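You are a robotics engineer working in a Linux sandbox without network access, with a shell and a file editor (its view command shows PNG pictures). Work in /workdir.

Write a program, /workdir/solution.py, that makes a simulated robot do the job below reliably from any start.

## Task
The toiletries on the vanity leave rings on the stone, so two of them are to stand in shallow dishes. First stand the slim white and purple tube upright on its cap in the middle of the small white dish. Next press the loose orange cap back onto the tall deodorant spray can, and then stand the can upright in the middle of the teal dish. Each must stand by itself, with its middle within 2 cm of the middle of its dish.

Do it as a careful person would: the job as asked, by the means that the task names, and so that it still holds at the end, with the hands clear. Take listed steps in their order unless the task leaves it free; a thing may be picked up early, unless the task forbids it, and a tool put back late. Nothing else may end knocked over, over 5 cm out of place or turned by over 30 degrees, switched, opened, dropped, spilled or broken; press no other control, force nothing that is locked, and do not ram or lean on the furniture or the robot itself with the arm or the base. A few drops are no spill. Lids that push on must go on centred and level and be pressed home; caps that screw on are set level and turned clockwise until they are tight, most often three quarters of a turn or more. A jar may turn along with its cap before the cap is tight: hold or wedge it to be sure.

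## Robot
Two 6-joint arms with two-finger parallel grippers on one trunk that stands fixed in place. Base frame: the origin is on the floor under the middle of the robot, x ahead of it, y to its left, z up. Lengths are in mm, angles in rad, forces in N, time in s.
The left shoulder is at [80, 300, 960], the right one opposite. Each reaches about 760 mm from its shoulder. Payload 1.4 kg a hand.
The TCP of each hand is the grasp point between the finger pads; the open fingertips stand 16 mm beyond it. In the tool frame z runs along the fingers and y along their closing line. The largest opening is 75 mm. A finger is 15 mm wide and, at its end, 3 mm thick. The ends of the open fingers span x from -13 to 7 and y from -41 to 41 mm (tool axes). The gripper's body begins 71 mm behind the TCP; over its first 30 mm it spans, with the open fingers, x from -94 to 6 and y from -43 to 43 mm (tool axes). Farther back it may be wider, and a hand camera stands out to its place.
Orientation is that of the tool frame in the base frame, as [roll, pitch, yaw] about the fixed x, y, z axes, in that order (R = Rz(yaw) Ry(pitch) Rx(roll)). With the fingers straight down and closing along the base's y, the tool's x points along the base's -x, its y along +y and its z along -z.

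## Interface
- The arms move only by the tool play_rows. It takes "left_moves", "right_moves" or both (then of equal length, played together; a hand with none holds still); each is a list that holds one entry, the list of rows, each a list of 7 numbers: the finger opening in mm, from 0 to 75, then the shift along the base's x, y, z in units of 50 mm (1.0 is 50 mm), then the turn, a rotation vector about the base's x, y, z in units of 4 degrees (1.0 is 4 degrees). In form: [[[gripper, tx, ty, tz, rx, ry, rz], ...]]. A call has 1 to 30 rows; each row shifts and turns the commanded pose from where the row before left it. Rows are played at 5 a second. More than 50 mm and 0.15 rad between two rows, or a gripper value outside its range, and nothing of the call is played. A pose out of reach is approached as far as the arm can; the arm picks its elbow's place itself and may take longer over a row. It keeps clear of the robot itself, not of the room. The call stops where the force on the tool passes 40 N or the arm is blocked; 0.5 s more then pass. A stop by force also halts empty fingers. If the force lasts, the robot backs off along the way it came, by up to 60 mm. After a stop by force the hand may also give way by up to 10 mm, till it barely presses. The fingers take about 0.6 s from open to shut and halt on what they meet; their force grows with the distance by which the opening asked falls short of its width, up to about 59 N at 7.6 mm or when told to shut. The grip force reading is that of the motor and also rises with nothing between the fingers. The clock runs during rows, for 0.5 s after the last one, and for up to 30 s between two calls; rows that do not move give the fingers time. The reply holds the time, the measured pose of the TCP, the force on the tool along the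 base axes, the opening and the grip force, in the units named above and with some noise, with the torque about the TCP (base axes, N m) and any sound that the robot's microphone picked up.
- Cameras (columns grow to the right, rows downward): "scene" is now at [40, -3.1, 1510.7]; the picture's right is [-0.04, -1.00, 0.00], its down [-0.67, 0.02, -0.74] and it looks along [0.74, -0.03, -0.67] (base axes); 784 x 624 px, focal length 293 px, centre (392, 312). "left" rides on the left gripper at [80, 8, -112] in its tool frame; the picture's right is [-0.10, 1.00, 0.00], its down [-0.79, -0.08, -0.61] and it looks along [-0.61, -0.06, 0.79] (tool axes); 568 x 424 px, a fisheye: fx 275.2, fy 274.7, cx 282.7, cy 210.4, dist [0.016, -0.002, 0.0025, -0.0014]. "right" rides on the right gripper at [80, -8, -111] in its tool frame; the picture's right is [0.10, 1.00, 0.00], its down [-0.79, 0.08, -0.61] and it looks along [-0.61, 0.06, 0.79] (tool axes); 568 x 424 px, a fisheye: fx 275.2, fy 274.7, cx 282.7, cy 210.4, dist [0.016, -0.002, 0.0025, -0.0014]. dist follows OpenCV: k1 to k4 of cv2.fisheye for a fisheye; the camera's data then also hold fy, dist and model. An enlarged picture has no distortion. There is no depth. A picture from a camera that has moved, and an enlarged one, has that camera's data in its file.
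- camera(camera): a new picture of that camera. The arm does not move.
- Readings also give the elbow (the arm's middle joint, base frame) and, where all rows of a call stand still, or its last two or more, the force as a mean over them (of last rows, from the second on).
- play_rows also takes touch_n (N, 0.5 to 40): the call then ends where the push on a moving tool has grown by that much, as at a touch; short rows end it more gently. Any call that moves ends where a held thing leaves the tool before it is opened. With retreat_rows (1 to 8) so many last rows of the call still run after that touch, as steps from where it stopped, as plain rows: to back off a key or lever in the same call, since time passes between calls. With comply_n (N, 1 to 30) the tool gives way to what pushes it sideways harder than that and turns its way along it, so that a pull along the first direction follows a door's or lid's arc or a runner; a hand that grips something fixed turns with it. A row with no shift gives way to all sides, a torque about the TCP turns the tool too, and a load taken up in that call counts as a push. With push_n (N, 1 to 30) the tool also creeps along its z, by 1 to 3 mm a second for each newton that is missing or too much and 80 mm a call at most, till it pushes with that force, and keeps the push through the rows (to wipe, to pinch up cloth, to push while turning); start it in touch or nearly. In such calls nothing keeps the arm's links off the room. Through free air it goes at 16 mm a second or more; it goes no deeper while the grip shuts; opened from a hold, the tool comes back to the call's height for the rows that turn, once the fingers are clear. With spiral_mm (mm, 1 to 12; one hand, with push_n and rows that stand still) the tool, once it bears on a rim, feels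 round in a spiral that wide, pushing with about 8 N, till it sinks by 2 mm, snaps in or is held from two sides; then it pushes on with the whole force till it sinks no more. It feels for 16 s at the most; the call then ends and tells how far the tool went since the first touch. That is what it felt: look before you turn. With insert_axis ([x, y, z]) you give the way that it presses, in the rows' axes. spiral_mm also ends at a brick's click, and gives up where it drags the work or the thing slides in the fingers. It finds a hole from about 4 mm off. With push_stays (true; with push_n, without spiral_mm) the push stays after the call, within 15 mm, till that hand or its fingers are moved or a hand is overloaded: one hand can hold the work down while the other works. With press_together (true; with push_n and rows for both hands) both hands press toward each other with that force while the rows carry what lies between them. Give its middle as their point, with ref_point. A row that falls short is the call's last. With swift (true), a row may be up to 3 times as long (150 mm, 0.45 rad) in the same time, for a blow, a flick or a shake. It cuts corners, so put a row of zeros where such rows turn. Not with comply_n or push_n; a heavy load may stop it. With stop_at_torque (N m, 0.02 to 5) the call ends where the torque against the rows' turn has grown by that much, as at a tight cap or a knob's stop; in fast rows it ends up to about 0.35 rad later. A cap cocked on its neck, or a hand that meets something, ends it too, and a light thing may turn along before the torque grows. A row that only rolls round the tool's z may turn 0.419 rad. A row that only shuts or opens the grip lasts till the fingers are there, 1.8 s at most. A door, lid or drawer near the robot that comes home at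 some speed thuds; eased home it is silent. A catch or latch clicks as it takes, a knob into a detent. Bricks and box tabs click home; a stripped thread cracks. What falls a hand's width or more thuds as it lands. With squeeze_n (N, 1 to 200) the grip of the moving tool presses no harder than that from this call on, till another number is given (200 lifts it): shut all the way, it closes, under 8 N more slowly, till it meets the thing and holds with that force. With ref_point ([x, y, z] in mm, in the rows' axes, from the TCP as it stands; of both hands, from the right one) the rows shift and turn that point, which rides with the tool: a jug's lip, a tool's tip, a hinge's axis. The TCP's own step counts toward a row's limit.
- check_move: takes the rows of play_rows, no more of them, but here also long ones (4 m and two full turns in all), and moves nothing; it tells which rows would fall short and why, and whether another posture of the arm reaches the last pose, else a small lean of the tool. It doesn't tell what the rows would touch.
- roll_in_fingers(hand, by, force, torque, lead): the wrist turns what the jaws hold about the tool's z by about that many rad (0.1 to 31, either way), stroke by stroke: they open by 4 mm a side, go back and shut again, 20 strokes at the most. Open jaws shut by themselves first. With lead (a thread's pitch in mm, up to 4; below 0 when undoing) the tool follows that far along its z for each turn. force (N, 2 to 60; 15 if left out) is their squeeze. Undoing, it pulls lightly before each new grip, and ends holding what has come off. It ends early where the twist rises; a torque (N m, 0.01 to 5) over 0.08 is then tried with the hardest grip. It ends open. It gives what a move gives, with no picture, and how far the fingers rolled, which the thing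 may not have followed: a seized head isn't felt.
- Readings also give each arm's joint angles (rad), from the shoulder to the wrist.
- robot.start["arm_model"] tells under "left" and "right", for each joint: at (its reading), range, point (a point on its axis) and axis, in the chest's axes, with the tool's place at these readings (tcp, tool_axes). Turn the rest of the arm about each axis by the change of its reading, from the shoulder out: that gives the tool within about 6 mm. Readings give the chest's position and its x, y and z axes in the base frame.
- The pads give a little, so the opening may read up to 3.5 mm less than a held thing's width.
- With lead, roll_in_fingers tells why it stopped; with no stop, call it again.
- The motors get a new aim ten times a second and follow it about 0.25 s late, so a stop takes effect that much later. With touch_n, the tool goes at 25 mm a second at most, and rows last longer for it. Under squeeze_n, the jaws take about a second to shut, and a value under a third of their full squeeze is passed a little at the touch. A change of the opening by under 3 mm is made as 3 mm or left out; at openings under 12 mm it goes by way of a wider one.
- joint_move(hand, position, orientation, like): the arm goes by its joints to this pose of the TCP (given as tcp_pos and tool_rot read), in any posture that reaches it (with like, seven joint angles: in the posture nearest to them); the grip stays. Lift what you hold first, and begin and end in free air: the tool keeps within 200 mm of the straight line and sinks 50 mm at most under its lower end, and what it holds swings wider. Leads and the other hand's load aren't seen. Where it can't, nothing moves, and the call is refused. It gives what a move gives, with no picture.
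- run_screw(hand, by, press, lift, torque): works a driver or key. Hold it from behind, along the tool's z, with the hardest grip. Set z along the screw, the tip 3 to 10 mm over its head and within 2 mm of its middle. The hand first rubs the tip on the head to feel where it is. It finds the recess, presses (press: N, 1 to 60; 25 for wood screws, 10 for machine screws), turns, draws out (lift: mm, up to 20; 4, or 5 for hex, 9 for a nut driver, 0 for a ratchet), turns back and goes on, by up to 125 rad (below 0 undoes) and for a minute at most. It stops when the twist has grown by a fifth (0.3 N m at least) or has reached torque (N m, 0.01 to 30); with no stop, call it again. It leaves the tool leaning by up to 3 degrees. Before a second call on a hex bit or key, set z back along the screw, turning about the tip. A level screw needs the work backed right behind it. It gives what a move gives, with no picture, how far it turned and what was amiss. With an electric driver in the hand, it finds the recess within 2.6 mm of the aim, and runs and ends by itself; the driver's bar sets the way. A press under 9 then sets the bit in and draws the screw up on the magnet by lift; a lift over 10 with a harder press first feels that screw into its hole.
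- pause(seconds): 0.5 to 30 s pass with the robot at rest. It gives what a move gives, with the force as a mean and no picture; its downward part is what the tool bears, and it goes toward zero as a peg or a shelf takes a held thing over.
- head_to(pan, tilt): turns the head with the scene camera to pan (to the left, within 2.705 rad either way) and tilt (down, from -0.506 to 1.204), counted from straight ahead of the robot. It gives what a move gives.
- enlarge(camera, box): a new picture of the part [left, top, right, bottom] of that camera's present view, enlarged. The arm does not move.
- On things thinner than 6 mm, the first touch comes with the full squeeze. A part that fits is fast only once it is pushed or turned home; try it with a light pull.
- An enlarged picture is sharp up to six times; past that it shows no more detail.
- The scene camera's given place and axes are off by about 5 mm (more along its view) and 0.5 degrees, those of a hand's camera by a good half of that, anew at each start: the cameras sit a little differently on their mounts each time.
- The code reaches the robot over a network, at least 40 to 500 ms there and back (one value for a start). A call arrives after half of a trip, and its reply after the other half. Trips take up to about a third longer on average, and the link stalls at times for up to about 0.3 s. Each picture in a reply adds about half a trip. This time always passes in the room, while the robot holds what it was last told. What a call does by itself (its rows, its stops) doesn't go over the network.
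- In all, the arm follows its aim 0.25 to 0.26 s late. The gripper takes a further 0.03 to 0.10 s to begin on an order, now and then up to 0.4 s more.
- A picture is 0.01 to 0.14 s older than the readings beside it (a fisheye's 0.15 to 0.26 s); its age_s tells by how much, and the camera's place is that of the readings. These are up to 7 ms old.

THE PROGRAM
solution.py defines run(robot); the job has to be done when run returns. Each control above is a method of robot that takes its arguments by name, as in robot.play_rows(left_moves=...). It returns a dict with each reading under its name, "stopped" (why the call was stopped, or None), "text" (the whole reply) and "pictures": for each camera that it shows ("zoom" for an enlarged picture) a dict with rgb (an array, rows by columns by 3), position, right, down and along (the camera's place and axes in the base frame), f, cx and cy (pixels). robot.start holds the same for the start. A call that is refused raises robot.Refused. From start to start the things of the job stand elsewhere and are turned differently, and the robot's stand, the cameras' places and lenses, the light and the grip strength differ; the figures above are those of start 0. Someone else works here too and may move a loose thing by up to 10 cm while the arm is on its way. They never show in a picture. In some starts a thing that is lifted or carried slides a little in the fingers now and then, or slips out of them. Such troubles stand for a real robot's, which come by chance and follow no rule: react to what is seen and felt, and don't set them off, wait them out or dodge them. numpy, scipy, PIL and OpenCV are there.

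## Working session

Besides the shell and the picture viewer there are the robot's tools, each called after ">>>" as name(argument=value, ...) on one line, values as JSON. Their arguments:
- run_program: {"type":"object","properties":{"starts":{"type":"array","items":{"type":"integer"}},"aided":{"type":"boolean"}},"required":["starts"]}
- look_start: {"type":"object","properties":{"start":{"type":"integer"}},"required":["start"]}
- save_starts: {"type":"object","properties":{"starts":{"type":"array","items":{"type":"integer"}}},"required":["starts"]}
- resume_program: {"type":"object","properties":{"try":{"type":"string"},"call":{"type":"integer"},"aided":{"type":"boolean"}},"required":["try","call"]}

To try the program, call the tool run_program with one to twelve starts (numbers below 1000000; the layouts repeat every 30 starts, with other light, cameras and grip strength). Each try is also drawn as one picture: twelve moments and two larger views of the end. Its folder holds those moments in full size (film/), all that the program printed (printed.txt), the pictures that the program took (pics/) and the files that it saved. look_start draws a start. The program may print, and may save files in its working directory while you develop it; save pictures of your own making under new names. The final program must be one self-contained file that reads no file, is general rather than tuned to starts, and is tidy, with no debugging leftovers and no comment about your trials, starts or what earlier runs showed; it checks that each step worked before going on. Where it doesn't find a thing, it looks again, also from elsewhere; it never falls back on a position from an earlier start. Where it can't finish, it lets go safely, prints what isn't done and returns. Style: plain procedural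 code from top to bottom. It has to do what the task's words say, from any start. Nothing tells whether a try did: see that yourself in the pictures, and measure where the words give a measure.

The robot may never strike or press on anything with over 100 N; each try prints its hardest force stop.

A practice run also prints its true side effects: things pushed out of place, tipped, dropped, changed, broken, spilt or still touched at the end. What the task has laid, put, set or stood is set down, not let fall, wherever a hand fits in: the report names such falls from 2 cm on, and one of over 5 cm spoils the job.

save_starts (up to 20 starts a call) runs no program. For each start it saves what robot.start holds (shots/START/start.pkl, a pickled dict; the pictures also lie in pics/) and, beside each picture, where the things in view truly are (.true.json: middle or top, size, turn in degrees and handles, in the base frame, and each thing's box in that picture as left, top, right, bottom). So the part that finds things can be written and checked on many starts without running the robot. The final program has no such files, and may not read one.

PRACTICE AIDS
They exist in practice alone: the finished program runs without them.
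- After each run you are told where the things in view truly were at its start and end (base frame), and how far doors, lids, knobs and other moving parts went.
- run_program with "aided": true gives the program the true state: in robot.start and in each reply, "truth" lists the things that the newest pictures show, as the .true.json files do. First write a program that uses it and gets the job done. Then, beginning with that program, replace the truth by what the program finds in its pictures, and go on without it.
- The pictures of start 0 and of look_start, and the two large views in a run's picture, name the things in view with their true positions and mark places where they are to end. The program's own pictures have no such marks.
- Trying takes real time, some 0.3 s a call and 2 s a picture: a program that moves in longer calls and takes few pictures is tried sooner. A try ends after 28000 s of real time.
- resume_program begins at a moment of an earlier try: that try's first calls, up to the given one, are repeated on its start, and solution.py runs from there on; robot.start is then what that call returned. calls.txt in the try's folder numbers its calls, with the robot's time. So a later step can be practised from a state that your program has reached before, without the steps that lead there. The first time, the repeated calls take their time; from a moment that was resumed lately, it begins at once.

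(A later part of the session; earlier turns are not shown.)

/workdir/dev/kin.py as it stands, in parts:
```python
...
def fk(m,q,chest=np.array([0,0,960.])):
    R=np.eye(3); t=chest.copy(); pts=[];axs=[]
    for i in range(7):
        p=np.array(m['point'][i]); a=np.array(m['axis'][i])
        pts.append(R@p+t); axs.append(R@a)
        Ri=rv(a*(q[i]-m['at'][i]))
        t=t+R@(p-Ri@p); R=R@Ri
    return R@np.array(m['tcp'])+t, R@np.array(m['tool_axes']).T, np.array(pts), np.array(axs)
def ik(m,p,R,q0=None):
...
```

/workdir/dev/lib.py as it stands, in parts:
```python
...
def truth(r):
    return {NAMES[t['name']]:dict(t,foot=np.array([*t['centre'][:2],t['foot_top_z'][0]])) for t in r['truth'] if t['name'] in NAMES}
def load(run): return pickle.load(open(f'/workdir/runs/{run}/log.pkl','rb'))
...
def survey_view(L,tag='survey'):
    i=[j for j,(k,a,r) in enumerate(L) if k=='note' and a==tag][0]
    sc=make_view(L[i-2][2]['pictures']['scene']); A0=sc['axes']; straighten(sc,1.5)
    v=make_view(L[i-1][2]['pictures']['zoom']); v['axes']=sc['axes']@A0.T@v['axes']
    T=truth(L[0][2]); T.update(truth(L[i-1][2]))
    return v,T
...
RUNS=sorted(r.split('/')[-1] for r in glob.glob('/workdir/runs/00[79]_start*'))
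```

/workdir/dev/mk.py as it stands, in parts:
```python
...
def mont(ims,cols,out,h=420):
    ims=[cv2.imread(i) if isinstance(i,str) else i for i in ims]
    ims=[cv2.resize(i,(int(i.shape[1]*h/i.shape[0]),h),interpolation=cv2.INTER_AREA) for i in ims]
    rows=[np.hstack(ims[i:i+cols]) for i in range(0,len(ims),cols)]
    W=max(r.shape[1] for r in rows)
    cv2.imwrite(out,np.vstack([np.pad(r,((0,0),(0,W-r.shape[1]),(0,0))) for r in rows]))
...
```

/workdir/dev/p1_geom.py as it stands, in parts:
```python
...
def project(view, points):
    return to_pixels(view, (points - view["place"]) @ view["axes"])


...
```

```bash
cd /workdir/dev; cat dbg.py ecommon.py e4.py e5.py lib.py show.py mk.py kin.py
```

```text
# ---- dev only
import pickle as _pk, time as _tm
_LOG=[]
class _Spy:
    def __init__(s,r): s._r=r; s.start=r.start; s.Refused=r.Refused; s.n=0
    def __getattr__(s,k):
        f=getattr(s._r,k)
        def g(**a):
            r=f(**a); s.n+=1; _LOG.append((k,a,r)); return r
        return g
def note(tag,**k): _LOG.append(('note',tag,k))
_run=run
def run(robot):
    _LOG.append(('start',{},robot.start))
    try: _run(_Spy(robot))
    finally: _pk.dump(_LOG,open('log.pkl','wb'))
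NAMES={'night serum':'tube','shell dish':'white dish','deodorant spray':'can','ring dish':'teal dish','deodorant cap':'cap','jar candle':'candle'}
def truth(r):
    return {NAMES[t['name']]:dict(t,foot=np.array([*t['centre'][:2],t['foot_top_z'][0]])) for t in r['truth'] if t['name'] in NAMES}
def hand_look(world,side,tag):
    r=world['robot'].camera(camera=side); v=make_view(r['pictures'][side]); hand=world[side]
    P,R=read_pose(world,side); mount=R.T@v['axes']
    v['axes']=R@hand['twist']@mount
    if straighten(v,9 if not hand.get('seen') else 2.5):
        hand['twist']=R.T@v['axes']@mount.T; hand['seen']=1
    note(tag,side=side)
    return truth(r)
def overview(world,tag):
    v=make_view(world['robot'].camera(camera='scene')['pictures']['scene'])
    px=project(v,grid([370,850],[-400,400],[COUNTER]))
    lo,hi=px.min(0),px.max(0)
    r=world['robot'].enlarge(camera='scene',box=[int(max(0,lo[0])),int(max(0,lo[1])),int(min(783,hi[0])),int(min(623,hi[1]))])
    note(tag)
    return truth(r)
NAMES={'night serum':'tube','shell dish':'white dish','deodorant spray':'can','ring dish':'teal dish','deodorant cap':'cap','jar candle':'candle'}
def truth(r):
    return {NAMES[t['name']]:dict(t,foot=np.array([*t['centre'][:2],t['foot_top_z'][0]])) for t in r['truth'] if t['name'] in NAMES}
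def hand_look(world,side,tag):
    r=world['robot'].camera(camera=side); v=make_view(r['pictures'][side]); hand=world[side]
    P,R=read_pose(world,side); mount=R.T@v['axes']
    v['axes']=R@hand['twist']@mount
    if straighten(v,9 if not hand.get('seen') else 2.5):
        hand['twist']=R.T@v['axes']@mount.T; hand['seen']=1
    note(tag,side=side)
    return truth(r)
def overview(world,tag):
    v=make_view(world['robot'].camera(camera='scene')['pictures']['scene'])
    px=project(v,grid([370,850],[-400,400],[COUNTER]))
    lo,hi=px.min(0),px.max(0)
    r=world['robot'].enlarge(camera='scene',box=[int(max(0,lo[0])),int(max(0,lo[1])),int(min(783,hi[0])),int(min(623,hi[1]))])
    note(tag)
    return truth(r)
def run(robot):
    world={'robot':robot,'reply':robot.start}
    for side,s in (('left',1),('right',-1)):
        world[side]=dict(aim=read_pose(world,side),shift=np.zeros(3),twist=np.eye(3),opening=75)
        p,R=read_pose(world,side)
        move(world,side,[(p+[-20,0,115],R),([300,s*400,1090],tool_axes(45,s*10))],35)
    robot.head_to(pan=0,tilt=0.8)
    T=overview(world,'survey')
    T0=T
    hand_look(world,'left','park'); hand_look(world,'right','park')
    def approach(side,name,pitch,h,hover,only=False):
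        s=1 if side=='left' else -1
        f=T[name]['foot']; yaw=np.degrees(np.arctan2(f[1]-s*300,f[0]-60)); R=tool_axes(pitch,yaw)
        back=np.array([np.cos(np.radians(yaw)),np.sin(np.radians(yaw)),0])
        move(world,side,[(f+UP*hover-back*70,R)],35)
        T.update(hand_look(world,side,'far '+name))
        if np.linalg.norm(T[name]['foot']-f)>5:
            print('moved far',name,T[name]['foot']-f); return approach(side,name,pitch,h,hover)
        move(world,side,[(f+UP*(h+45)-back*45,R)])
        T.update(hand_look(world,side,'near '+name))
        if np.linalg.norm(T[name]['foot']-f)>5:
            print('moved near',name,T[name]['foot']-f); move(world,side,[(f+UP*hover-back*70,R)],35); return approach(side,name,pitch,h,hover)
        if only:
            robot.enlarge(camera=side,box=[172,40,392,260]); note('zoom '+name)
            move(world,side,[(f+UP*hover-back*90,R),([300,s*400,1090],tool_axes(45,s*10))],35); return
        move(world,side,[(f+UP*h,R)]); settle(world,side,f+UP*h,R)
        T.update(hand_look(world,side,'at '+name))
        if np.linalg.norm(T[name]['foot']-f)>5: print('moved at',name,T[name]['foot']-f)
        return f+UP*h,R
    p,R=approach('left','tube',42,48,160)
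    gap=set_opening(world,'left',0,squeeze_n=8); gap=set_opening(world,'left',0)
    t=hand_look(world,'left','held tube')['tube']; print('tube gap',gap,t['tilt'],t['centre'],t['yaw']-T['tube']['yaw'],end=' | ')
    st=move(world,'left',[(p+UP*40,R)],10)
    t=hand_look(world,'left','lifted tube')['tube']; print(st,t['tilt'],t['centre'],end=' | ')
    f=T['white dish']['foot']; R2=tool_axes(42,np.degrees(np.arctan2(f[1]-300,f[0]-60)))
    st=move(world,'left',[(f+UP*88,R2)],15)
    T.update(hand_look(world,'left','over dish')); t=T['tube']; print(st,t['tilt'],t['foot']-T['white dish']['foot'],end=' | ')
    overview(world,'over dish scene')
    st=move(world,'left',[(f+UP*56,R2)],8)
    t=hand_look(world,'left','down')['tube']; print(st,t['tilt'],t['foot']-f,end=' | ')
    set_opening(world,'left',75)
    move(world,'left',[(f+UP*110-R2[:,2]*60,R2),([300,400,1090],tool_axes(45,10))],25)
    T.update(overview(world,'placed')); t=T['tube']; print(t['tilt'],t['foot']-f)
    approach('left','cap',40,25,150,True)
    approach('right','can',30,130,200,True)
    T.update(overview(world,'end'))
    for n in T:
        if n!='tube' and n in T0 and np.linalg.norm(T[n]['foot']-truth(robot.start).get(n,T[n])['foot'])>5: print('other moved',n)
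def run(robot):
    world={'robot':robot,'reply':robot.start}
    for side,s in (('left',1),('right',-1)):
        world[side]=dict(aim=read_pose(world,side),shift=np.zeros(3),twist=np.eye(3),opening=75)
        p,R=read_pose(world,side)
        move(world,side,[(p+[-20,0,115],R),([300,s*400,1090],tool_axes(45,s*10))],35)
    robot.head_to(pan=0,tilt=0.8)
    T=overview(world,'survey')
    hand_look(world,'left','park'); hand_look(world,'right','park')
    def pick(side,name,R,h,sq):
        f=T[name]['foot']
        move(world,side,[(f+UP*(h+70)-R[:,2]*40,R)],30); hand_look(world,side,'near '+name)
        move(world,side,[(f+UP*h,R)],12); settle(world,side,f+UP*h,R); hand_look(world,side,'at '+name)
        set_opening(world,side,0,squeeze_n=sq); g=set_opening(world,side,0)
        t=hand_look(world,side,'held '+name)[name]; print(name,'gap',g,world['reply'][side+'_grasp_force'],t['foot']-f,t['tilt'])
        return f+UP*h
    R=tool_axes(40,-15); p=pick('left','cap',R,25,10)
    f=T['white dish']['foot']+[-20,115,0]
    move(world,'left',[(p+UP*20,R),(f+UP*45,R),(f+UP*23,R)],12); set_opening(world,'left',75)
    move(world,'left',[(f+UP*110-R[:,2]*60,R),([300,400,1090],tool_axes(45,10))],25)
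    T=overview(world,'relay')
    R=tool_axes(40,35); p=pick('right','cap',R,25,25)
    c=T['can']['foot']; R2=tool_axes(40,12)
    move(world,'right',[(p+UP*205,R),(c+UP*225,R2)],20); settle(world,'right',c+UP*225,R2)
    robot.enlarge(camera='right',box=[172,60,392,280]); t=hand_look(world,'right','over can')
    d=t['can']['foot']-t['cap']['foot']+[2.5,0,0]*np.array(0); print('off',d,t['cap']['tilt'],t['cap']['yaw'],t['cap']['size'])
    d[2]=0; p=c+UP*200+d
    move(world,'right',[(p,R2)],8); settle(world,'right',p,R2,1.0)
    for i in range(22):
        a=world['right']['aim']; st=play(world,'right',[(a[0]-UP*3,a[1])])
        r=world['reply']; t=truth(r); now,Rn=true_pose(world,'right')
        note('press',aim=world['right']['aim'])
        print(i,st,np.round(now-p,1),np.degrees(turn_between(R2,Rn)).round(1),r['right_wrist_force'],'cap',t['cap']['foot']-c,t['cap']['tilt'],'can',t['can']['foot']-c,t['can']['tilt'],[l for l in r['text'].split('\n') if 'sound' in l or 'click' in l])
        if i in(4,8,12): robot.enlarge(camera='right',box=[172,60,392,280])
        if r['right_wrist_force'][2]>32 or st or 'click' in r['text']: break
    print(r['text'][-300:],[k for k in r if 'left' not in k and 'right' not in k])
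    robot.enlarge(camera='right',box=[172,60,392,280])
    set_opening(world,'right',75)
    p,R=true_pose(world,'right')
    move(world,'right',[(p+UP*50-R[:,2]*30,R)],10)
    robot.enlarge(camera='right',box=[172,40,392,260])
    t=overview(world,'end'); print(t['cap'],t['can'])
exec(open('/workdir/dev/p1_geom.py').read()+open('/workdir/dev/p2_vision.py').read()+open('/workdir/dev/p3_motion.py').read())
import pickle,time,glob,sys
from mk import mont
np.set_printoptions(precision=1,suppress=True,linewidth=170)
NAMES={'night serum':'tube','shell dish':'white dish','deodorant spray':'can','ring dish':'teal dish','deodorant cap':'cap','jar candle':'candle'}
def truth(r):
    return {NAMES[t['name']]:dict(t,foot=np.array([*t['centre'][:2],t['foot_top_z'][0]])) for t in r['truth'] if t['name'] in NAMES}
def load(run): return pickle.load(open(f'/workdir/runs/{run}/log.pkl','rb'))
def draw(im,view,name,foot,axes,col=(0,255,0),k=1):
    p,o=outline(view,name,foot,axes,80)
    for q in project(view,foot+p@axes.T): cv2.circle(im,tuple((((q+.5)*k-.5)*16).astype(int)),12,col,-1,cv2.LINE_AA,4)
def survey_view(L,tag='survey'):
    i=[j for j,(k,a,r) in enumerate(L) if k=='note' and a==tag][0]
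    sc=make_view(L[i-2][2]['pictures']['scene']); A0=sc['axes']; straighten(sc,1.5)
    v=make_view(L[i-1][2]['pictures']['zoom']); v['axes']=sc['axes']@A0.T@v['axes']
    T=truth(L[0][2]); T.update(truth(L[i-1][2]))
    return v,T
def noted(L,tag):
    for j,(k,a,r) in enumerate(L):
        if k=='note' and a==tag:
            rep=[x[2] for x in L[:j] if x[0] in('play_rows','start')][-1]
            T={}
            for x in L[:j]:
                if x[0]!='note' and 'truth' in x[2]: T.update(truth(x[2]))
            yield make_view(list(L[j-1][2]['pictures'].values())[0]),T,rep
RUNS=sorted(r.split('/')[-1] for r in glob.glob('/workdir/runs/00[79]_start*'))
import sys,pickle,cv2
from mk import mont
L=pickle.load(open(f'../runs/{sys.argv[1]}/log.pkl','rb'))
P=[(i,k,c,p) for i,(k,a,r) in enumerate(L) if k in('camera','enlarge') for c,p in r['pictures'].items()]
if len(sys.argv)<3:
    print([(j,L[i][1].get('camera')[0]+('z' if k=='enlarge' else ''),L[i+1][1] if i+1<len(L) and L[i+1][0]=='note' else '') for j,(i,k,c,p) in enumerate(P)])
else:
    ims=[]
    for j in sys.argv[4:]:
        i,k,c,p=P[int(j)]; im=p['rgb'][:,:,::-1]
        if L[i][1]['camera']!='scene': im=im[::-1,::-1]
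        im=im.copy(); cv2.putText(im,j,(5,25),0,0.8,(0,0,255),2); ims.append(im)
    mont(ims,int(sys.argv[2]),'../pics/v.png',int(sys.argv[3]))
import sys,cv2,numpy as np
def mont(ims,cols,out,h=420):
    ims=[cv2.imread(i) if isinstance(i,str) else i for i in ims]
    ims=[cv2.resize(i,(int(i.shape[1]*h/i.shape[0]),h),interpolation=cv2.INTER_AREA) for i in ims]
    rows=[np.hstack(ims[i:i+cols]) for i in range(0,len(ims),cols)]
    W=max(r.shape[1] for r in rows)
    cv2.imwrite(out,np.vstack([np.pad(r,((0,0),(0,W-r.shape[1]),(0,0))) for r in rows]))
if __name__=='__main__':
    mont(sys.argv[3:],int(sys.argv[1]),'/workdir/pics/v.png',int(sys.argv[2]))
import numpy as np
from scipy.spatial.transform import Rotation as Rot
def rv(v): return Rot.from_rotvec(v).as_matrix()
def tool_R(pitch,yaw):
    p,y=np.radians(pitch),np.radians(yaw)
    z=np.array([np.cos(p)*np.cos(y),np.cos(p)*np.sin(y),-np.sin(p)]); yy=np.array([-np.sin(y),np.cos(y),0])
    return np.column_stack([np.cross(yy,z),yy,z])
def fk(m,q,chest=np.array([0,0,960.])):
    R=np.eye(3); t=chest.copy(); pts=[];axs=[]
    for i in range(7):
        p=np.array(m['point'][i]); a=np.array(m['axis'][i])
        pts.append(R@p+t); axs.append(R@a)
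        Ri=rv(a*(q[i]-m['at'][i]))
        t=t+R@(p-Ri@p); R=R@Ri
    return R@np.array(m['tcp'])+t, R@np.array(m['tool_axes']).T, np.array(pts), np.array(axs)
def ik(m,p,R,q0=None):
    q=np.array(m['at'] if q0 is None else q0,float); lo,hi=np.array(m['range']).T
    for it in range(60):
        pp,RR,pts,axs=fk(m,q)
        e=np.r_[p-pp,200*Rot.from_matrix(R@RR.T).as_rotvec()]
        if np.abs(e).max()<0.05: break
        J=np.vstack([np.cross(axs,pp-pts).T,200*axs.T])
        dq=np.linalg.solve(J.T@J+100*np.eye(7),J.T@e)
        q=np.clip(q+dq*min(1,0.4/np.abs(dq).max()),lo,hi)
    return q,np.linalg.norm(e)
if __name__=='__main__':
    import pickle
    s=pickle.load(open('../shots/0/start.pkl','rb')); m=s['arm_model']['left']
    s1=pickle.load(open('../shots/1/start.pkl','rb'))
    print(fk(m,s1['left_joint angles'])[:2], s1['left_tcp_pos'])
    for z in (920,940,1000,1065,1100):
      for pitch in (10,20,30,40,50,60,75):
        ok=[x for x in range(250,850,10) if ik(m,np.array([x,300,z]),tool_R(pitch,0))[1]<1]
        print(z,pitch,(ok[0],ok[-1]) if ok else None, end=' | ')
      print()
```

```bash
cd /workdir; ls runs/008_start5 runs/008_start5/pics | head -60; cat runs/008_start5/printed.txt; python3 -c "
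import pickle
s=pickle.load(open('shots/0/start.pkl','rb'))
print(s.keys()); print(s['arm_model']['right']); print(s['text'][:1500])"
```

```text
runs/008_start5:
calls.txt
film
film.png
log.pkl
pics
printed.txt
solution.py

runs/008_start5/pics:
000_left.json
000_left.png
000_right.json
000_right.png
000_scene.json
000_scene.png
005_scene.json
005_scene.png
006_zoom.json
006_zoom.png
007_left.json
007_left.png
008_right.json
008_right.png
010_left.json
010_left.png
014_left.json
014_left.png
018_left.json
018_left.png
024_scene.json
024_scene.png
025_zoom.json
025_zoom.png
027_right.json
027_right.png
035_right.json
035_right.png
039_right.json
039_right.png
049_zoom.json
049_zoom.png
050_right.json
050_right.png
068_zoom.json
068_zoom.png
073_zoom.json
073_zoom.png
079_zoom.json
079_zoom.png
091_zoom.json
091_zoom.png
096_zoom.json
096_zoom.png
097_scene.json
097_scene.png
098_zoom.json
098_zoom.png
cap gap 47.1 6.6 [1. 1. 0.] 0
cap gap 7.8 39.7 [ 1.  1. -8.] 43
off [  25.  -15. -173.] 86 13.0 [53.0, 48.0, 39.0]
0 None [0.9 0.3 2.6] [ 0.2 -0.4  0.3] [4.4, -0.1, 2.9] cap [  2.  -1. 151.] 87 can [  0. -22.  -3.] 13 []
1 None [0.5 0.1 0.2] [ 0.2 -0.4  0.3] [4.1, 0.4, 1.9] cap [  2.  -1. 149.] 87 can [  0. -23.  -3.] 14 []
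2 None [ 0.6  0.1 -2.4] [ 0.3 -0.6  0.3] [3.8, 0.3, 3.1] cap [  2.  -1. 146.] 87 can [  0. -24.  -3.] 15 []
3 None [ 1.5  0.5 -2.4] [ 0.4 -1.2  0.3] [3.4, 0.6, 3.9] cap [  3.   0. 146.] 87 can [  1. -24.  -3.] 15 []
4 None [ 3.6  1.2 -2.6] [ 0.3 -2.   0.4] [3.1, -0.1, 2.8] cap [  5.   0. 146.] 87 can [  3. -24.  -3.] 15 []
5 None [ 5.   0.8 -2.5] [ 0.5 -2.6  0.2] [3.5, 0.8, 3.9] cap [  7.   0. 146.] 87 can [  4. -24.  -3.] 15 []
6 None [ 5.6  1.  -2.4] [ 0.5 -3.2  0.3] [2.1, 0.6, 4.0] cap [  8.   0. 146.] 87 can [  5. -24.  -3.] 15 []
7 None [ 7.   1.4 -2.6] [ 0.7 -3.8  0.3] [3.3, 0.7, 5.0] cap [  9.   0. 146.] 86 can [  6. -24.  -2.] 15 []
8 None [ 8.9  1.7 -2.7] [ 0.8 -4.5  0.2] [3.1, 0.5, 4.6] cap [ 11.   1. 146.] 86 can [  7. -24.  -2.] 15 []
9 None [10.8  1.7 -2.8] [ 0.9 -5.2  0.3] [3.7, 1.1, 5.7] cap [ 14.   1. 146.] 86 can [  9. -24.  -2.] 15 []
10 None [11.8  2.4 -3.1] [ 1.  -5.8  0.4] [2.9, 0.0, 5.0] cap [ 15.   1. 146.] 86 can [  9. -24.  -2.] 16 []
11 None [13.3  2.4 -3.2] [ 1.1 -6.5  0.3] [4.0, 0.2, 5.7] cap [ 17.   1. 146.] 86 can [ 11. -23.  -2.] 16 []
12 None [15.2  2.8 -3.6] [ 1.1 -7.1  0.3] [2.9, -0.4, 6.4] cap [ 19.   2. 146.] 86 can [ 12. -23.  -2.] 16 []
13 None [16.8  2.9 -3.8] [ 1.3 -7.9  0.3] [3.6, 0.5, 6.7] cap [ 20.   2. 146.] 86 can [ 13. -23.  -2.] 16 []
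14 None [17.2  2.7 -3.9] [ 1.3 -8.3  0.3] [4.4, 1.2, 5.7] cap [ 21.   2. 146.] 86 can [ 14. -23.  -2.] 17 []
15 None [18.6  2.7 -4.2] [ 1.4 -8.9  0.2] [3.0, 0.5, 7.1] cap [ 23.   2. 146.] 86 can [ 15. -23.  -2.] 17 []
16 None [20.   2.8 -4.3] [ 1.5 -9.5  0.3] [3.0, -0.2, 6.9] cap [ 24.   2. 146.] 86 can [ 16. -23.  -1.] 17 []
17 None [21.5  3.  -4.8] [  1.6 -10.1   0.2] [3.0, 0.3, 6.7] cap [ 26.   3. 146.] 85 can [ 17. -23.  -1.] 17 []
18 None [23.5  3.1 -5.1] [  1.7 -10.7   0.2] [2.4, 0.3, 6.9] cap [ 28.   3. 145.] 85 can [ 18. -23.  -1.] 18 []
19 None [24.9  3.7 -5.5] [  1.7 -11.2   0.2] [4.1, 0.1, 8.0] cap [ 30.   3. 145.] 85 can [ 20. -23.  -1.] 18 []
20 None [26.7  3.8 -6.1] [  1.9 -12.    0.2] [2.4, 0.6, 7.5] cap [ 32.   3. 145.] 85 can [ 21. -23.   0.] 19 []
21 None [28.3  4.4 -6. ] [  1.9 -12.5   0.2] [3.5, 0.3, 7.1] cap [ 34.   3. 145.] 85 can [ 22. -23.   0.] 19 []
oint angles: [0.154, -0.003, 0.0, 1.707, 0.415, 1.511, -0.145]
right_elbow: [79.1, -297.1, 1223.9]
right joints allow a turn about the tool's z of: [2.269, -1.92]
chest position: [-0.2, 0.0, 959.9]
chest axes: [[1.0, 0.0, 0.0001], [0.0, 1.0, 0.0], [-0.0001, 0.0, 1.0]]
head pan, tilt: [-0.002, 0.801] ['stopped', 'text', 'time_s', 'chest position', 'chest axes', 'head pan, tilt', 'truth', 'pictures']
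{'name': 'deodorant cap', 'centre': [644.0, -193.0, 914.0], 'size': [53.0, 48.0, 39.0], 'yaw': -146.0, 'tilt': 0, 'foot_top_z': [895.0, 934.0], 'foot': array([ 644., -193.,  895.])} {'name': 'deodorant spray', 'centre': [464.0, -332.0, 920.0], 'size': [50.0, 50.0, 182.0], 'yaw': -155.0, 'tilt': 90, 'foot_top_z': [889.0, 951.0], 'foot': array([ 464., -332.,  889.])}
dict_keys(['stopped', 'text', 'time_s', 'left_tcp_pos', 'left_tool_rot', 'left_wrist_force', 'left_wrist_torque', 'left_finger_gap', 'left_grasp_force', 'left_joint angles', 'left_elbow', 'right_tcp_pos', 'right_tool_rot', 'right_wrist_force', 'right_wrist_torque', 'right_finger_gap', 'right_grasp_force', 'right_joint angles', 'right_elbow', 'chest position', 'chest axes', 'head pan, tilt', 'pictures', 'arm_model'])
{'at': [0.00628, 0.466, 0.0, 1.62857, 1.04266, 1.57743, -0.00454], 'range': [[-2.58309, 3.01942], [-1.53589, 2.05949], [0.0, 0.0], [0.03491, 3.05433], [-1.53589, 1.53589], [0.03491, 3.10669], [-2.05949, 2.05949]], 'point': [[60.0, -300.0, -40.9], [80.0, -299.8, 0.0], [80.0, -299.8, 0.0], [198.6, -299.1, 235.8], [440.8, -297.6, 165.2], [480.6, -297.3, 91.4], [441.3, -297.8, 55.9]], 'axis': [[0.0, 0.0, 1.0], [-0.0064, 1.0, 0.0], [0.0, 0.0, 0.0], [-0.0064, 1.0, 0.0], [-0.0064, 1.0, 0.0], [-1.0, -0.0064, -0.0043], [0.0043, -0.0067, -1.0]], 'slides': [False, False, False, False, False, False, False], 'tcp': [397.8, -299.2, -75.2], 'tool_axes': [[-0.9999, -0.0109, -0.0042], [-0.0109, 0.9999, -0.0067], [0.0043, -0.0067, -1.0]]}
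time_s: 0.0
left_tcp_pos: [396.5, 297.2, 885.7]
left_tool_rot: [-3.136, -0.002, 3.131]
left_wrist_force: [0.4, -1.1, 0.4]
left_wrist_torque: [0.01, 0.02, 0.01]
left_finger_gap: 74.9
left_grasp_force: 0.1
left_joint angles: [0.007, 0.464, 0.0, 1.627, 1.051, 1.566, -0.003]
left_elbow: [198.0, 299.2, 1195.9]
right_tcp_pos: [397.6, -299.2, 884.9]
right_tool_rot: [-3.134, 0.003, -3.131]
right_wrist_force: [0.5, 0.5, -0.4]
right_wrist_torque: [-0.02, 0.05, -0.01]
right_finger_gap: 74.9
right_grasp_force: 0.1
right_joint angles: [0.007, 0.466, 0.0, 1.628, 1.042, 1.578, -0.005]
right_elbow: [199.0, -299.0, 1196.0]
chest position: [0.1, -0.1, 959.9]
chest axes: [[1.0, 0.0, 0.0], [0.0, 1.0, 0.0], [0.0, 0.0, 1.0]]
head pan, tilt: [-0.035, 0.737]
```

View /workdir/start0/pics/000_scene.png

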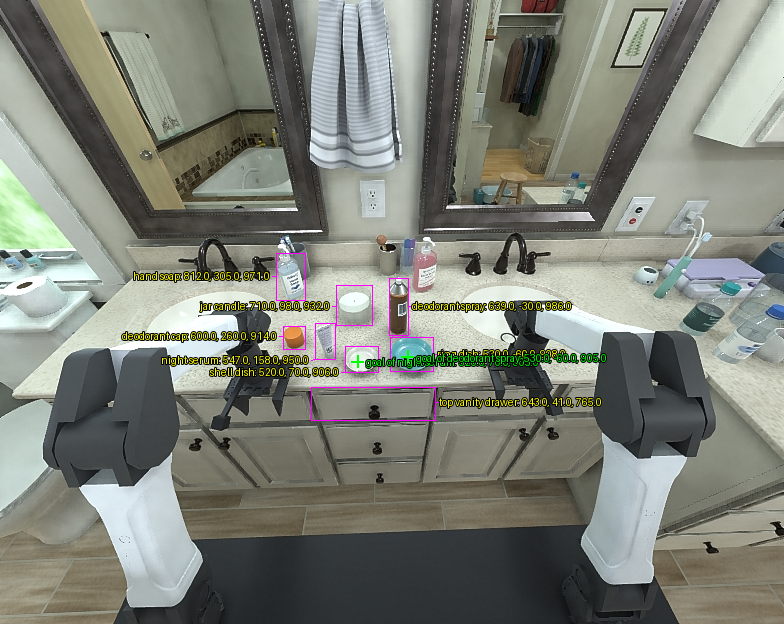

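```bash
cd /workdir/dev; cat > k1.py <<'E'
from lib import *
import kin
np.set_printoptions(precision=3,suppress=True,linewidth=170)
L=load('008_start5'); m=L[0][2]['arm_model']['right']
print(truth(L[0][2])['cap'])
X=[];Y=[]
for j,(k,a,r) in enumerate(L):
    if k=='note' and a=='press':
        rep=L[j-1][2]; q=np.array(rep['right_joint angles']); 
        P,R,pts,axs=kin.fk(m,q)
        Pm=np.array(rep['right_tcp_pos']); Rm=Rotation.from_euler('xyz',rep['right_tool_rot']).as_matrix()
        qc,e=kin.ik(m,r['aim'][0]+P-Pm,r['aim'][1],q)
        J=np.vstack([np.cross(axs,P-pts).T/1000,axs.T])
        tau=-J.T@np.r_[rep['right_wrist_force'],rep['right_wrist_torque']]
        X.append(qc-q);Y.append(tau)
        if len(X)%3==1: print((P-Pm).round(1),qc-q,tau,rep['right_wrist_torque'])
X=np.array(X);Y=np.array(Y)
for i in (0,1,3,4,5,6): print(i,np.polyfit(X[:,i],Y[:,i],1))
print(rep['text'])
E
python3 k1.py
```

```text
{'name': 'deodorant cap', 'centre': [550.0, 210.0, 914.0], 'size': [53.0, 48.0, 39.0], 'yaw': 0.0, 'tilt': 0, 'foot_top_z': [895.0, 934.0], 'foot': array([550., 210., 895.])}
[0.2 0.  0.6] [-0.749  0.677  0.    -1.352  0.67  -0.302 -0.236] [ 0.312  0.532  0.     1.62   1.23  -0.12   0.097] [-0.02, 0.04, 0.03]
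[-0.  -0.1 -0.4] [-0.749  0.637  0.    -1.261  0.64  -0.303 -0.241] [-0.079  1.075  0.     1.93   1.199  0.069  0.054] [0.01, 0.05, 0.06]
[-0.3 -0.4 -0.1] [-0.75   0.532  0.    -1.026  0.551 -0.306 -0.241] [-0.17   1.319  0.     1.85   0.996  0.098  0.048] [0.0, 0.03, 0.06]
[-0.2  0.6 -0.1] [-0.75   0.475  0.    -0.902  0.519 -0.304 -0.239] [-0.231  1.884  0.     2.851  1.646  0.133 -0.003] [0.05, -0.02, 0.02]
[-0.   0.2 -0.4] [-0.751  0.445  0.    -0.83   0.512 -0.304 -0.24 ] [ 0.379  2.335  0.     3.047  1.588 -0.13   0.071] [0.01, -0.02, 0.0]
[ 0.2 -0.   0.1] [-0.749  0.427  0.    -0.779  0.509 -0.304 -0.24 ] [-0.036  2.687  0.     3.476  1.833  0.053  0.042] [0.04, -0.08, 0.03]
[-0.1  0.3 -0.1] [-0.749  0.405  0.    -0.729  0.512 -0.304 -0.24 ] [0.029 2.727 0.    3.365 1.723 0.013 0.041] [0.03, -0.09, 0.01]
[ 0.3  0.5 -0.5] [-0.749  0.387  0.    -0.689  0.522 -0.305 -0.239] [0.081 2.738 0.    3.669 1.983 0.019 0.05 ] [0.06, -0.11, 0.04]
0 [0.741 0.587]
1 [-8.792  6.147]
3 [3.705 6.141]
4 [-4.793  4.153]
5 [-24.933  -7.563]
6 [3.718 0.951]
time_s: 118.8
left_tcp_pos: [298.8, 400.0, 1088.1]
left_tool_rot: [3.13, 0.771, -2.932]
left_wrist_force: [-0.2, -2.0, -2.1]
left_mean force: [-0.47, -2.09, -2.48]
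left_wrist_torque: [0.06, -0.05, 0.07]
left_finger_gap: 75.0
left_grasp_force: 0.1
left_joint angles: [-0.475, -0.499, 0.0, 1.901, 0.983, 1.398, -0.192]
left_elbow: [-33.9, 251.1, 1192.1]
right_tcp_pos: [506.3, -227.6, 1089.0]
right_tool_rot: [-2.967, 1.014, -2.714]
right_wrist_force: [3.5, 0.3, 7.1]
right_mean force: [3.47, 0.5, 8.19]
right_wrist_torque: [0.06, -0.11, 0.04]
right_finger_gap: 2.1
right_grasp_force: 23.2
right_joint angles: [0.154, -0.003, 0.0, 1.707, 0.415, 1.511, -0.145]
right_elbow: [79.1, -297.1, 1223.9]
right joints allow a turn about the tool's z of: [2.269, -1.92]
chest position: [-0.2, 0.0, 959.9]
chest axes: [[1.0, 0.0, 0.0001], [0.0, 1.0, 0.0], [-0.0001, 0.0, 1.0]]
head pan, tilt: [-0.002, 0.801]
```

```bash
cd /workdir/dev; cat >> k1.py <<'E'
print([ (r['aim'][0], Rotation.from_matrix(r['aim'][1]).as_euler('xyz')) for k,a,r in L if k=='note' and a=='press'][::7])
print(qc,e)
for j,(k,a,r) in enumerate(L):
    if k=='play_rows' and 'right_moves' in a and j>30 and j<75: print(j,np.array(a['right_moves'][0]).sum(0)[1:]*[50,50,50,4,4,4],r['right_tcp_pos'],r['stopped'])
E
python3 k1.py | tail -32
```

```text
head pan, tilt: [-0.002, 0.801]
[(array([ 490.96, -539.8 , 1175.52]), array([-3.081,  0.862,  3.114])), (array([ 490.96, -539.8 , 1154.52]), array([-3.081,  0.862,  3.114])), (array([ 490.96, -539.8 , 1133.52]), array([-3.081,  0.862,  3.114])), (array([ 490.96, -539.8 , 1112.52]), array([-3.081,  0.862,  3.114]))]
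[-0.595  0.384  0.     1.018  0.937  1.206 -0.384] 0.009136756155374525
31 [ 25.1    17.575 -95.712  -1.439  -1.303   0.286] [452.4, 136.8, 939.4] None
32 [ -1.26   -3.42  -17.46   -1.475   1.149  -0.015] [457.9, 140.0, 937.0] None
33 [ -6.21   -6.3   -15.3    -1.926   1.987  -0.073] [463.7, 135.6, 932.2] None
34 [-11.43   -2.34  -10.98   -1.225   2.421   0.695] [464.2, 134.5, 930.7] None
35 [-11.88   -1.35   -9.63   -1.171   2.474   0.623] [463.3, 134.4, 929.9] None
38 [0. 0. 0. 0. 0. 0.] [464.1, 143.4, 940.8] None
39 [0. 0. 0. 0. 0. 0.] [464.1, 143.4, 940.8] None
42 [  32.558 -297.701  253.926    6.386   -7.445  -20.983] [442.4, 126.2, 1051.4] None
43 [  0.222 -38.889  -0.556  -0.     -0.     -2.556] [439.6, 89.9, 1034.5] None
44 [  12.06  -276.21    76.95     1.147   -2.394  -14.704] [453.8, -185.1, 1114.6] None
45 [0. 0. 0. 0. 0. 0.] [453.8, -185.1, 1114.6] None
46 [ -0.72  -28.71    4.86    0.326  -0.89   -3.915] [454.0, -214.5, 1125.1] None
47 [-0.9   -2.25  -4.59   0.027  0.199 -1.166] [451.0, -215.8, 1119.3] None
48 [ 1.8   -1.08   0.63   0.093 -0.291 -0.919] [452.4, -217.2, 1119.8] None
52 [  9.815 225.577 -79.115  -0.818   2.512  16.689] [460.6, 4.3, 1046.2] None
53 [  2.945  67.673 -23.735  -0.245   0.754   5.007] [465.1, 71.4, 1022.5] None
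54 [  11.61  -273.06    65.25     0.898   -1.484  -14.376] [478.2, -197.0, 1079.0] None
55 [0. 0. 0. 0. 0. 0.] [478.2, -197.0, 1079.0] None
56 [ -0.18  -31.5    14.4     0.237  -1.165  -4.125] [477.3, -229.2, 1091.3] None
57 [ 0.63  -2.52   3.33   0.339 -0.513 -1.469] [477.0, -231.2, 1094.4] None
58 [ 0.9   -0.72   0.54   0.073 -0.23  -0.81 ] [478.3, -231.8, 1098.3] None
59 [ 0.  0. -3.  0.  0.  0.] [478.9, -231.7, 1097.6] None
61 [ 0.  0. -3.  0.  0.  0.] [478.5, -231.9, 1095.2] None
63 [ 0.  0. -3.  0.  0.  0.] [478.6, -231.9, 1092.6] None
65 [ 0.  0. -3.  0.  0.  0.] [479.5, -231.5, 1092.6] None
67 [ 0.  0. -3.  0.  0.  0.] [481.6, -230.8, 1092.4] None
70 [ 0.  0. -3.  0.  0.  0.] [483.0, -231.2, 1092.5] None
72 [ 0.  0. -3.  0.  0.  0.] [483.6, -231.0, 1092.6] None
74 [ 0.  0. -3.  0.  0.  0.] [485.0, -230.6, 1092.4] None
```

```bash
cd /workdir/dev; cat > k2.py <<'E'
from lib import *
L=load('008_start5')
for j in (38,42,43,52): 
    print(j,L[j][2]['stopped'],[l for l in L[j][2]['text'].split('\n') if not l.startswith(('left','right_j','right_e','chest','head','right j'))])
for run in ('009_start63','009_start71','009_start72'):
  for k,a,r in load(run):
    if k=='play_rows' and 'left the' in r['text']: print(run,r['stopped'],r['text'][:300])
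E
python3 k2.py
```

```text
38 None ['time_s: 52.4', 'right_tcp_pos: [464.1, 143.4, 940.8]', 'right_tool_rot: [-3.023, 0.892, -2.401]', 'right_wrist_force: [3.7, 2.2, 9.1]', 'right_mean force: [2.75, -1.35, 7.7]', 'right_wrist_torque: [-0.15, -0.13, 0.06]', 'right_finger_gap: 7.8', 'right_grasp_force: 39.5']
42 None ['time_s: 56.9', 'right_tcp_pos: [442.4, 126.2, 1051.4]', 'right_tool_rot: [-3.049, 0.763, -2.405]', 'right_wrist_force: [1.9, 3.0, 1.0]', 'right_wrist_torque: [-0.07, 0.0, -0.12]', 'right_finger_gap: 2.1', 'right_grasp_force: 22.5', "right hand out of reach, approached as far as the arm can: row 10 (row 10: the arm can't take that pose from this posture; short by 8.0 mm and 0.0 rad)"]
43 None ['time_s: 58.3', 'right_tcp_pos: [439.6, 89.9, 1034.5]', 'right_tool_rot: [-3.046, 0.731, -2.431]', 'right_wrist_force: [1.5, 1.8, -0.2]', 'right_mean force: [3.75, 4.86, 2.39]', 'right_wrist_torque: [0.0, 0.03, 0.02]', 'right_finger_gap: 2.1', 'right_grasp_force: 23.4']
52 None ['time_s: 76.8', 'right_tcp_pos: [460.6, 4.3, 1046.2]', 'right_tool_rot: [-3.049, 0.761, -2.511]', 'right_wrist_force: [-5.7, -5.3, -3.1]', 'right_wrist_torque: [0.03, -0.01, 0.04]', 'right_finger_gap: 2.1', 'right_grasp_force: 22.2']
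009_start63 stopped in row 16 (left hand): the held thing left the tool; the commanded pose is now the measured one time_s: 33.6
left_tcp_pos: [524.5, 23.4, 976.3]
left_tool_rot: [3.14, 0.895, 2.568]
left_wrist_force: [-0.5, 0.3, -2.2]
left_mean force: [6.5, -3.27, 0.6]
left_wrist_torque: [-0.04, -0.08, 0.09]
left_finger_gap: 19.8
left_grasp_force: 21.6
left_joint angles: [0.529, 0.436, 0.0, 1.527, 0.284, 1.538, 
009_start71 stopped in row 13 (left hand): the held thing left the tool; the commanded pose is now the measured one time_s: 29.6
left_tcp_pos: [570.6, 73.9, 986.9]
left_tool_rot: [-3.138, 0.801, 2.739]
left_wrist_force: [-5.7, 2.3, -1.3]
left_mean force: [-7.12, 3.41, -2.32]
left_wrist_torque: [0.0, -0.11, 0.01]
left_finger_gap: 13.4
left_grasp_force: 0.0
left_joint angles: [0.419, 0.579, 0.0, 1.213, 0.55, 1.58, 
009_start72 stopped in row 6 (left hand): the held thing left the tool; the commanded pose is now the measured one time_s: 26.1
left_tcp_pos: [513.1, 244.9, 976.3]
left_tool_rot: [3.091, 0.805, 2.957]
left_wrist_force: [0.1, 0.4, 0.4]
left_mean force: [1.89, -0.43, -1.59]
left_wrist_torque: [-0.01, 0.02, 0.02]
left_finger_gap: 12.9
left_grasp_force: 8.4
left_joint angles: [0.127, 0.173, 0.0, 1.82, 0.342, 1.58, -
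```

```bash
cd /workdir/dev; cat > k1.py <<'E'
from lib import *
import kin
np.set_printoptions(precision=3,suppress=True,linewidth=170)
L=load('008_start5'); m=L[0][2]['arm_model']['right']
X=[];Y=[];ref=None
for j,(k,a,r) in enumerate(L):
    if k=='note' and a=='press':
        rep=L[j-1][2]; q=np.array(rep['right_joint angles']); 
        P,R,pts,axs=kin.fk(m,q)
        if ref is None: ref=(P-r['aim'][0],R)
        qc,e=kin.ik(m,r['aim'][0]+ref[0],ref[1],q)
        J=np.vstack([np.cross(axs,P-pts).T/1000,axs.T])
        tau=-J.T@np.r_[rep['right_mean force'],rep['right_wrist_torque']]
        X.append(qc-q);Y.append(tau)
        if len(X)%3==1: print(qc-q,tau,rep['right_mean force'])
X=np.array(X);Y=np.array(Y)
for i in (0,1,3,4,5,6): print(i,np.polyfit(X[:,i],Y[:,i],1))
E
python3 k1.py
```

```text
[0. 0. 0. 0. 0. 0. 0.] [-0.048  0.515  0.     1.59   1.211  0.021  0.059] [4.22, 0.73, 2.84]
[-0.     0.006  0.    -0.002  0.007 -0.    -0.002] [-0.09   1.269  0.     2.317  1.457  0.075  0.059] [4.16, 0.75, 4.63]
[ 0.     0.014  0.     0.007  0.026 -0.002  0.   ] [-0.036  1.22   0.     2.061  1.242  0.045  0.068] [3.31, 0.48, 4.14]
[-0.002  0.017  0.     0.015  0.05  -0.002  0.   ] [0.055 1.933 0.    3.    1.755 0.023 0.029] [4.18, 0.51, 5.94]
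[-0.002  0.023  0.     0.019  0.075 -0.002 -0.   ] [-0.044  2.329  0.     3.346  1.854  0.029  0.037] [3.9, 0.74, 6.75]
[ 0.     0.029  0.     0.029  0.09  -0.002 -0.   ] [0.092 2.607 0.    3.575 1.953 0.003 0.058] [3.71, 0.32, 7.12]
[ 0.     0.033  0.     0.034  0.113 -0.002 -0.   ] [-0.321  2.852  0.     3.766  2.006  0.142  0.015] [3.31, 1.24, 7.51]
[-0.002  0.034  0.     0.04   0.137 -0.003 -0.   ] [-0.01   3.21   0.     4.141  2.182  0.054  0.046] [3.47, 0.5, 8.19]
0 [-40.221  -0.089]
1 [66.833  0.668]
3 [58.529  1.975]
4 [7.109 1.284]
5 [-4.669  0.047]
6 [-1.178  0.057]
```

```bash
cd /workdir/dev; cat > v1.py <<'E'
from lib import *
ims=[]
for run in RUNS[:12]:
    v,T=survey_view(load(run)); px=project(v,np.array([T['white dish']['foot']+[60,0,40]]))[0].astype(int)
    im=np.pad(v['rgb'],((200,200),(300,300),(0,0)))[px[1]+200-150:px[1]+200+130,px[0]+300-250:px[0]+300+250,::-1].copy()
    cv2.putText(im,run[4:],(5,20),0,0.6,(0,0,255),2); ims.append(im)
mont(ims,3,'../pics/v.png',330)
E
python3 v1.py
```

```text
(no output)
```

View /workdir/pics/v.png

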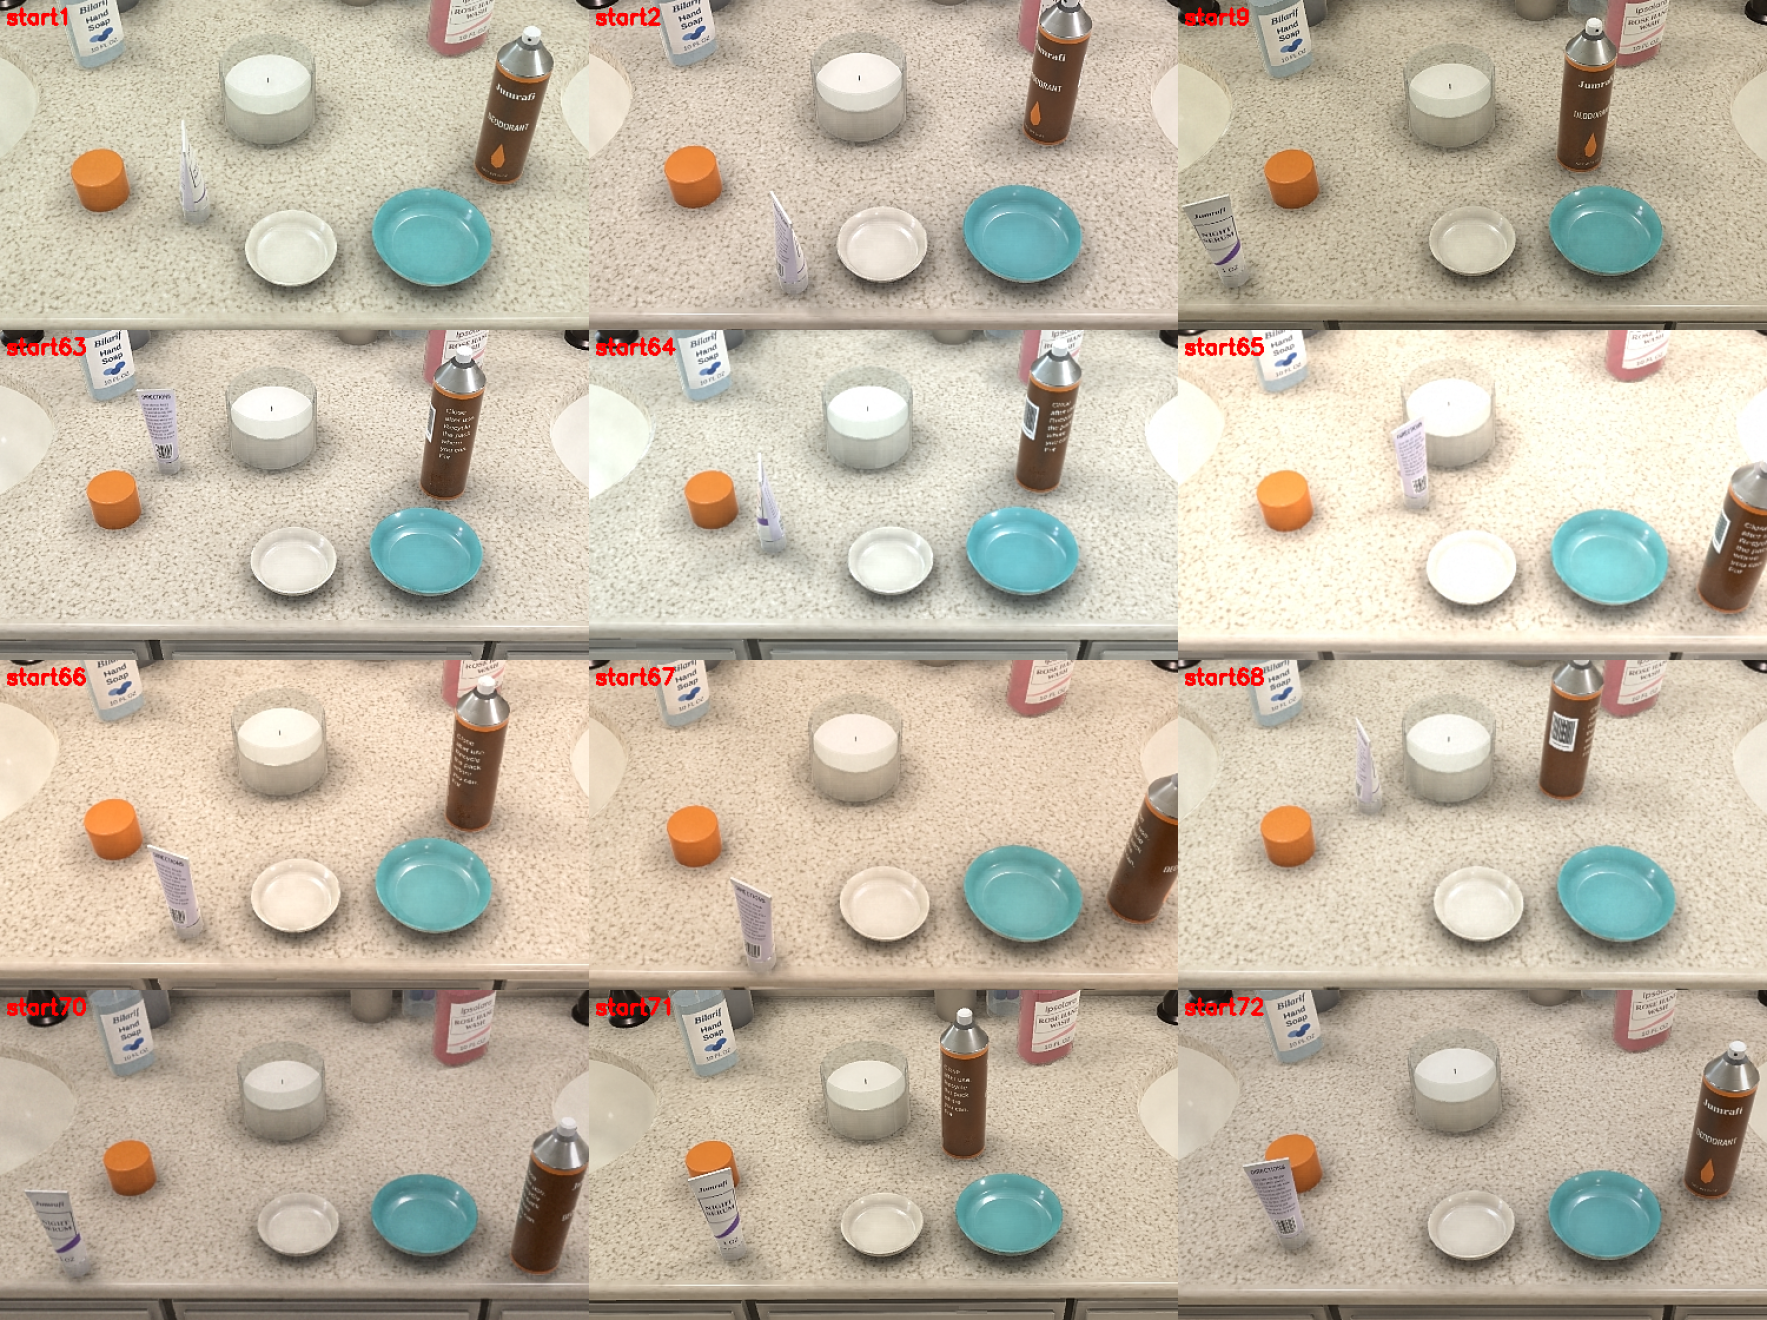

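```bash
cd /workdir/dev; cat > lay.py <<'E'
import json,glob,numpy as np
NAMES={'night serum':'tube','shell dish':'white dish','deodorant spray':'can','ring dish':'teal dish','deodorant cap':'cap','jar candle':'candle'}
for s in range(30):
    T={}
    for f in glob.glob(f'../shots/{s}/pics/*.true.json'):
        d=json.load(open(f)); d=d['things'] if isinstance(d,dict) and 'things' in d else d
        for t in d:
            if t['name'] in NAMES: T[NAMES[t['name']]]=np.array(t['centre'][:2])
    rad=lambda p,s:int(np.hypot(p[0]-60,p[1]-300*s))
    W=T['white dish']
    print(s,W,'tube',T['tube']-W,rad(T['tube'],1),'cap',rad(T['cap'],1),'can',T['can']-W,'R',rad(T['can'],-1),'L',rad(T['can'],1),'relayR',rad(W+[-20,100],-1))
E
python3 lay.py
```

```text
0 [520.  70.] tube [27. 88.] 507 cap 541 can [ 119. -100.] R 638 L 666 relayR 643
1 [470.  20.] tube [53. 94.] 498 cap 498 can [ 112. -212.] R 533 L 717 relayR 573
2 [470.  20.] tube [-32.  80.] 427 cap 498 can [ 163. -174.] R 591 L 731 relayR 573
3 [520.  20.] tube [149. 144.] 624 cap 547 can [ 120. -161.] R 601 L 728 relayR 608
4 [520.  20.] tube [ 34. 121.] 518 cap 547 can [ 131. -162.] R 611 L 738 relayR 608
5 [470.  20.] tube [97. 60.] 552 cap 498 can [ -17. -237.] R 401 L 649 relayR 573
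6 [470.  70.] tube [-26.  99.] 405 cap 491 can [ 116. -174.] R 561 L 663 relayR 610
7 [470. -30.] tube [-53. 112.] 418 cap 509 can [  12. -240.] R 423 L 709 relayR 537
8 [470. -30.] tube [139. 113.] 590 cap 509 can [172. -97.] R 607 L 721 relayR 537
9 [520.  20.] tube [-33. 227.] 430 cap 547 can [ 129. -115.] R 623 L 709 relayR 608
10 [570.  70.] tube [-45. 220.] 465 cap 591 can [ -31. -241.] R 496 L 671 relayR 678
11 [570.  70.] tube [-22. 151.] 494 cap 591 can [134. -85.] R 704 L 716 relayR 678
12 [520.  70.] tube [ -6. 175.] 457 cap 541 can [  69. -242.] R 544 L 708 relayR 643
13 [520.  20.] tube [103.   8.] 625 cap 547 can [ 118. -233.] R 584 L 772 relayR 608
14 [520.  20.] tube [-19. 127.] 466 cap 547 can [ 172. -174.] R 648 L 778 relayR 608
15 [520.  70.] tube [ 15. 149.] 481 cap 541 can [ 145. -192.] R 630 L 737 relayR 643
16 [520.  20.] tube [ 95. 134.] 573 cap 547 can [ 148. -176.] R 624 L 760 relayR 608
17 [470. -30.] tube [83.  5.] 590 cap 509 can [ 106. -154.] R 528 L 707 relayR 537
18 [470.  20.] tube [  4. 177.] 426 cap 498 can [ 127. -158.] R 560 L 692 relayR 573
19 [520. -30.] tube [103.  83.] 614 cap 557 can [ 171. -199.] R 634 L 823 relayR 574
20 [470. -30.] tube [144. 113.] 594 cap 509 can [ 185. -171.] R 603 L 777 relayR 537
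21 [570.  20.] tube [ 38. 105.] 575 cap 596 can [  66. -230.] R 582 L 769 relayR 645
22 [520.  20.] tube [ 87. 122.] 569 cap 547 can [ -50. -241.] R 417 L 662 relayR 608
23 [470.  20.] tube [ -4. 125.] 434 cap 498 can [132. -82.] R 591 L 651 relayR 573
24 [520.  20.] tube [-52. 107.] 443 cap 547 can [ 185. -156.] R 665 L 778 relayR 608
25 [420.  20.] tube [ -3. 147.] 380 cap 449 can [ 176. -202.] R 548 L 720 relayR 540
26 [520.  20.] tube [10. 91.] 506 cap 547 can [ 112. -207.] R 583 L 751 relayR 608
27 [520.  70.] tube [43. 94.] 521 cap 541 can [ -23. -227.] R 459 L 632 relayR 643
28 [520. -30.] tube [-39.  76.] 491 cap 557 can [161. -86.] R 647 L 747 relayR 574
29 [520.  20.] tube [  3. 194.] 470 cap 547 can [  58. -239.] R 524 L 733 relayR 608
```

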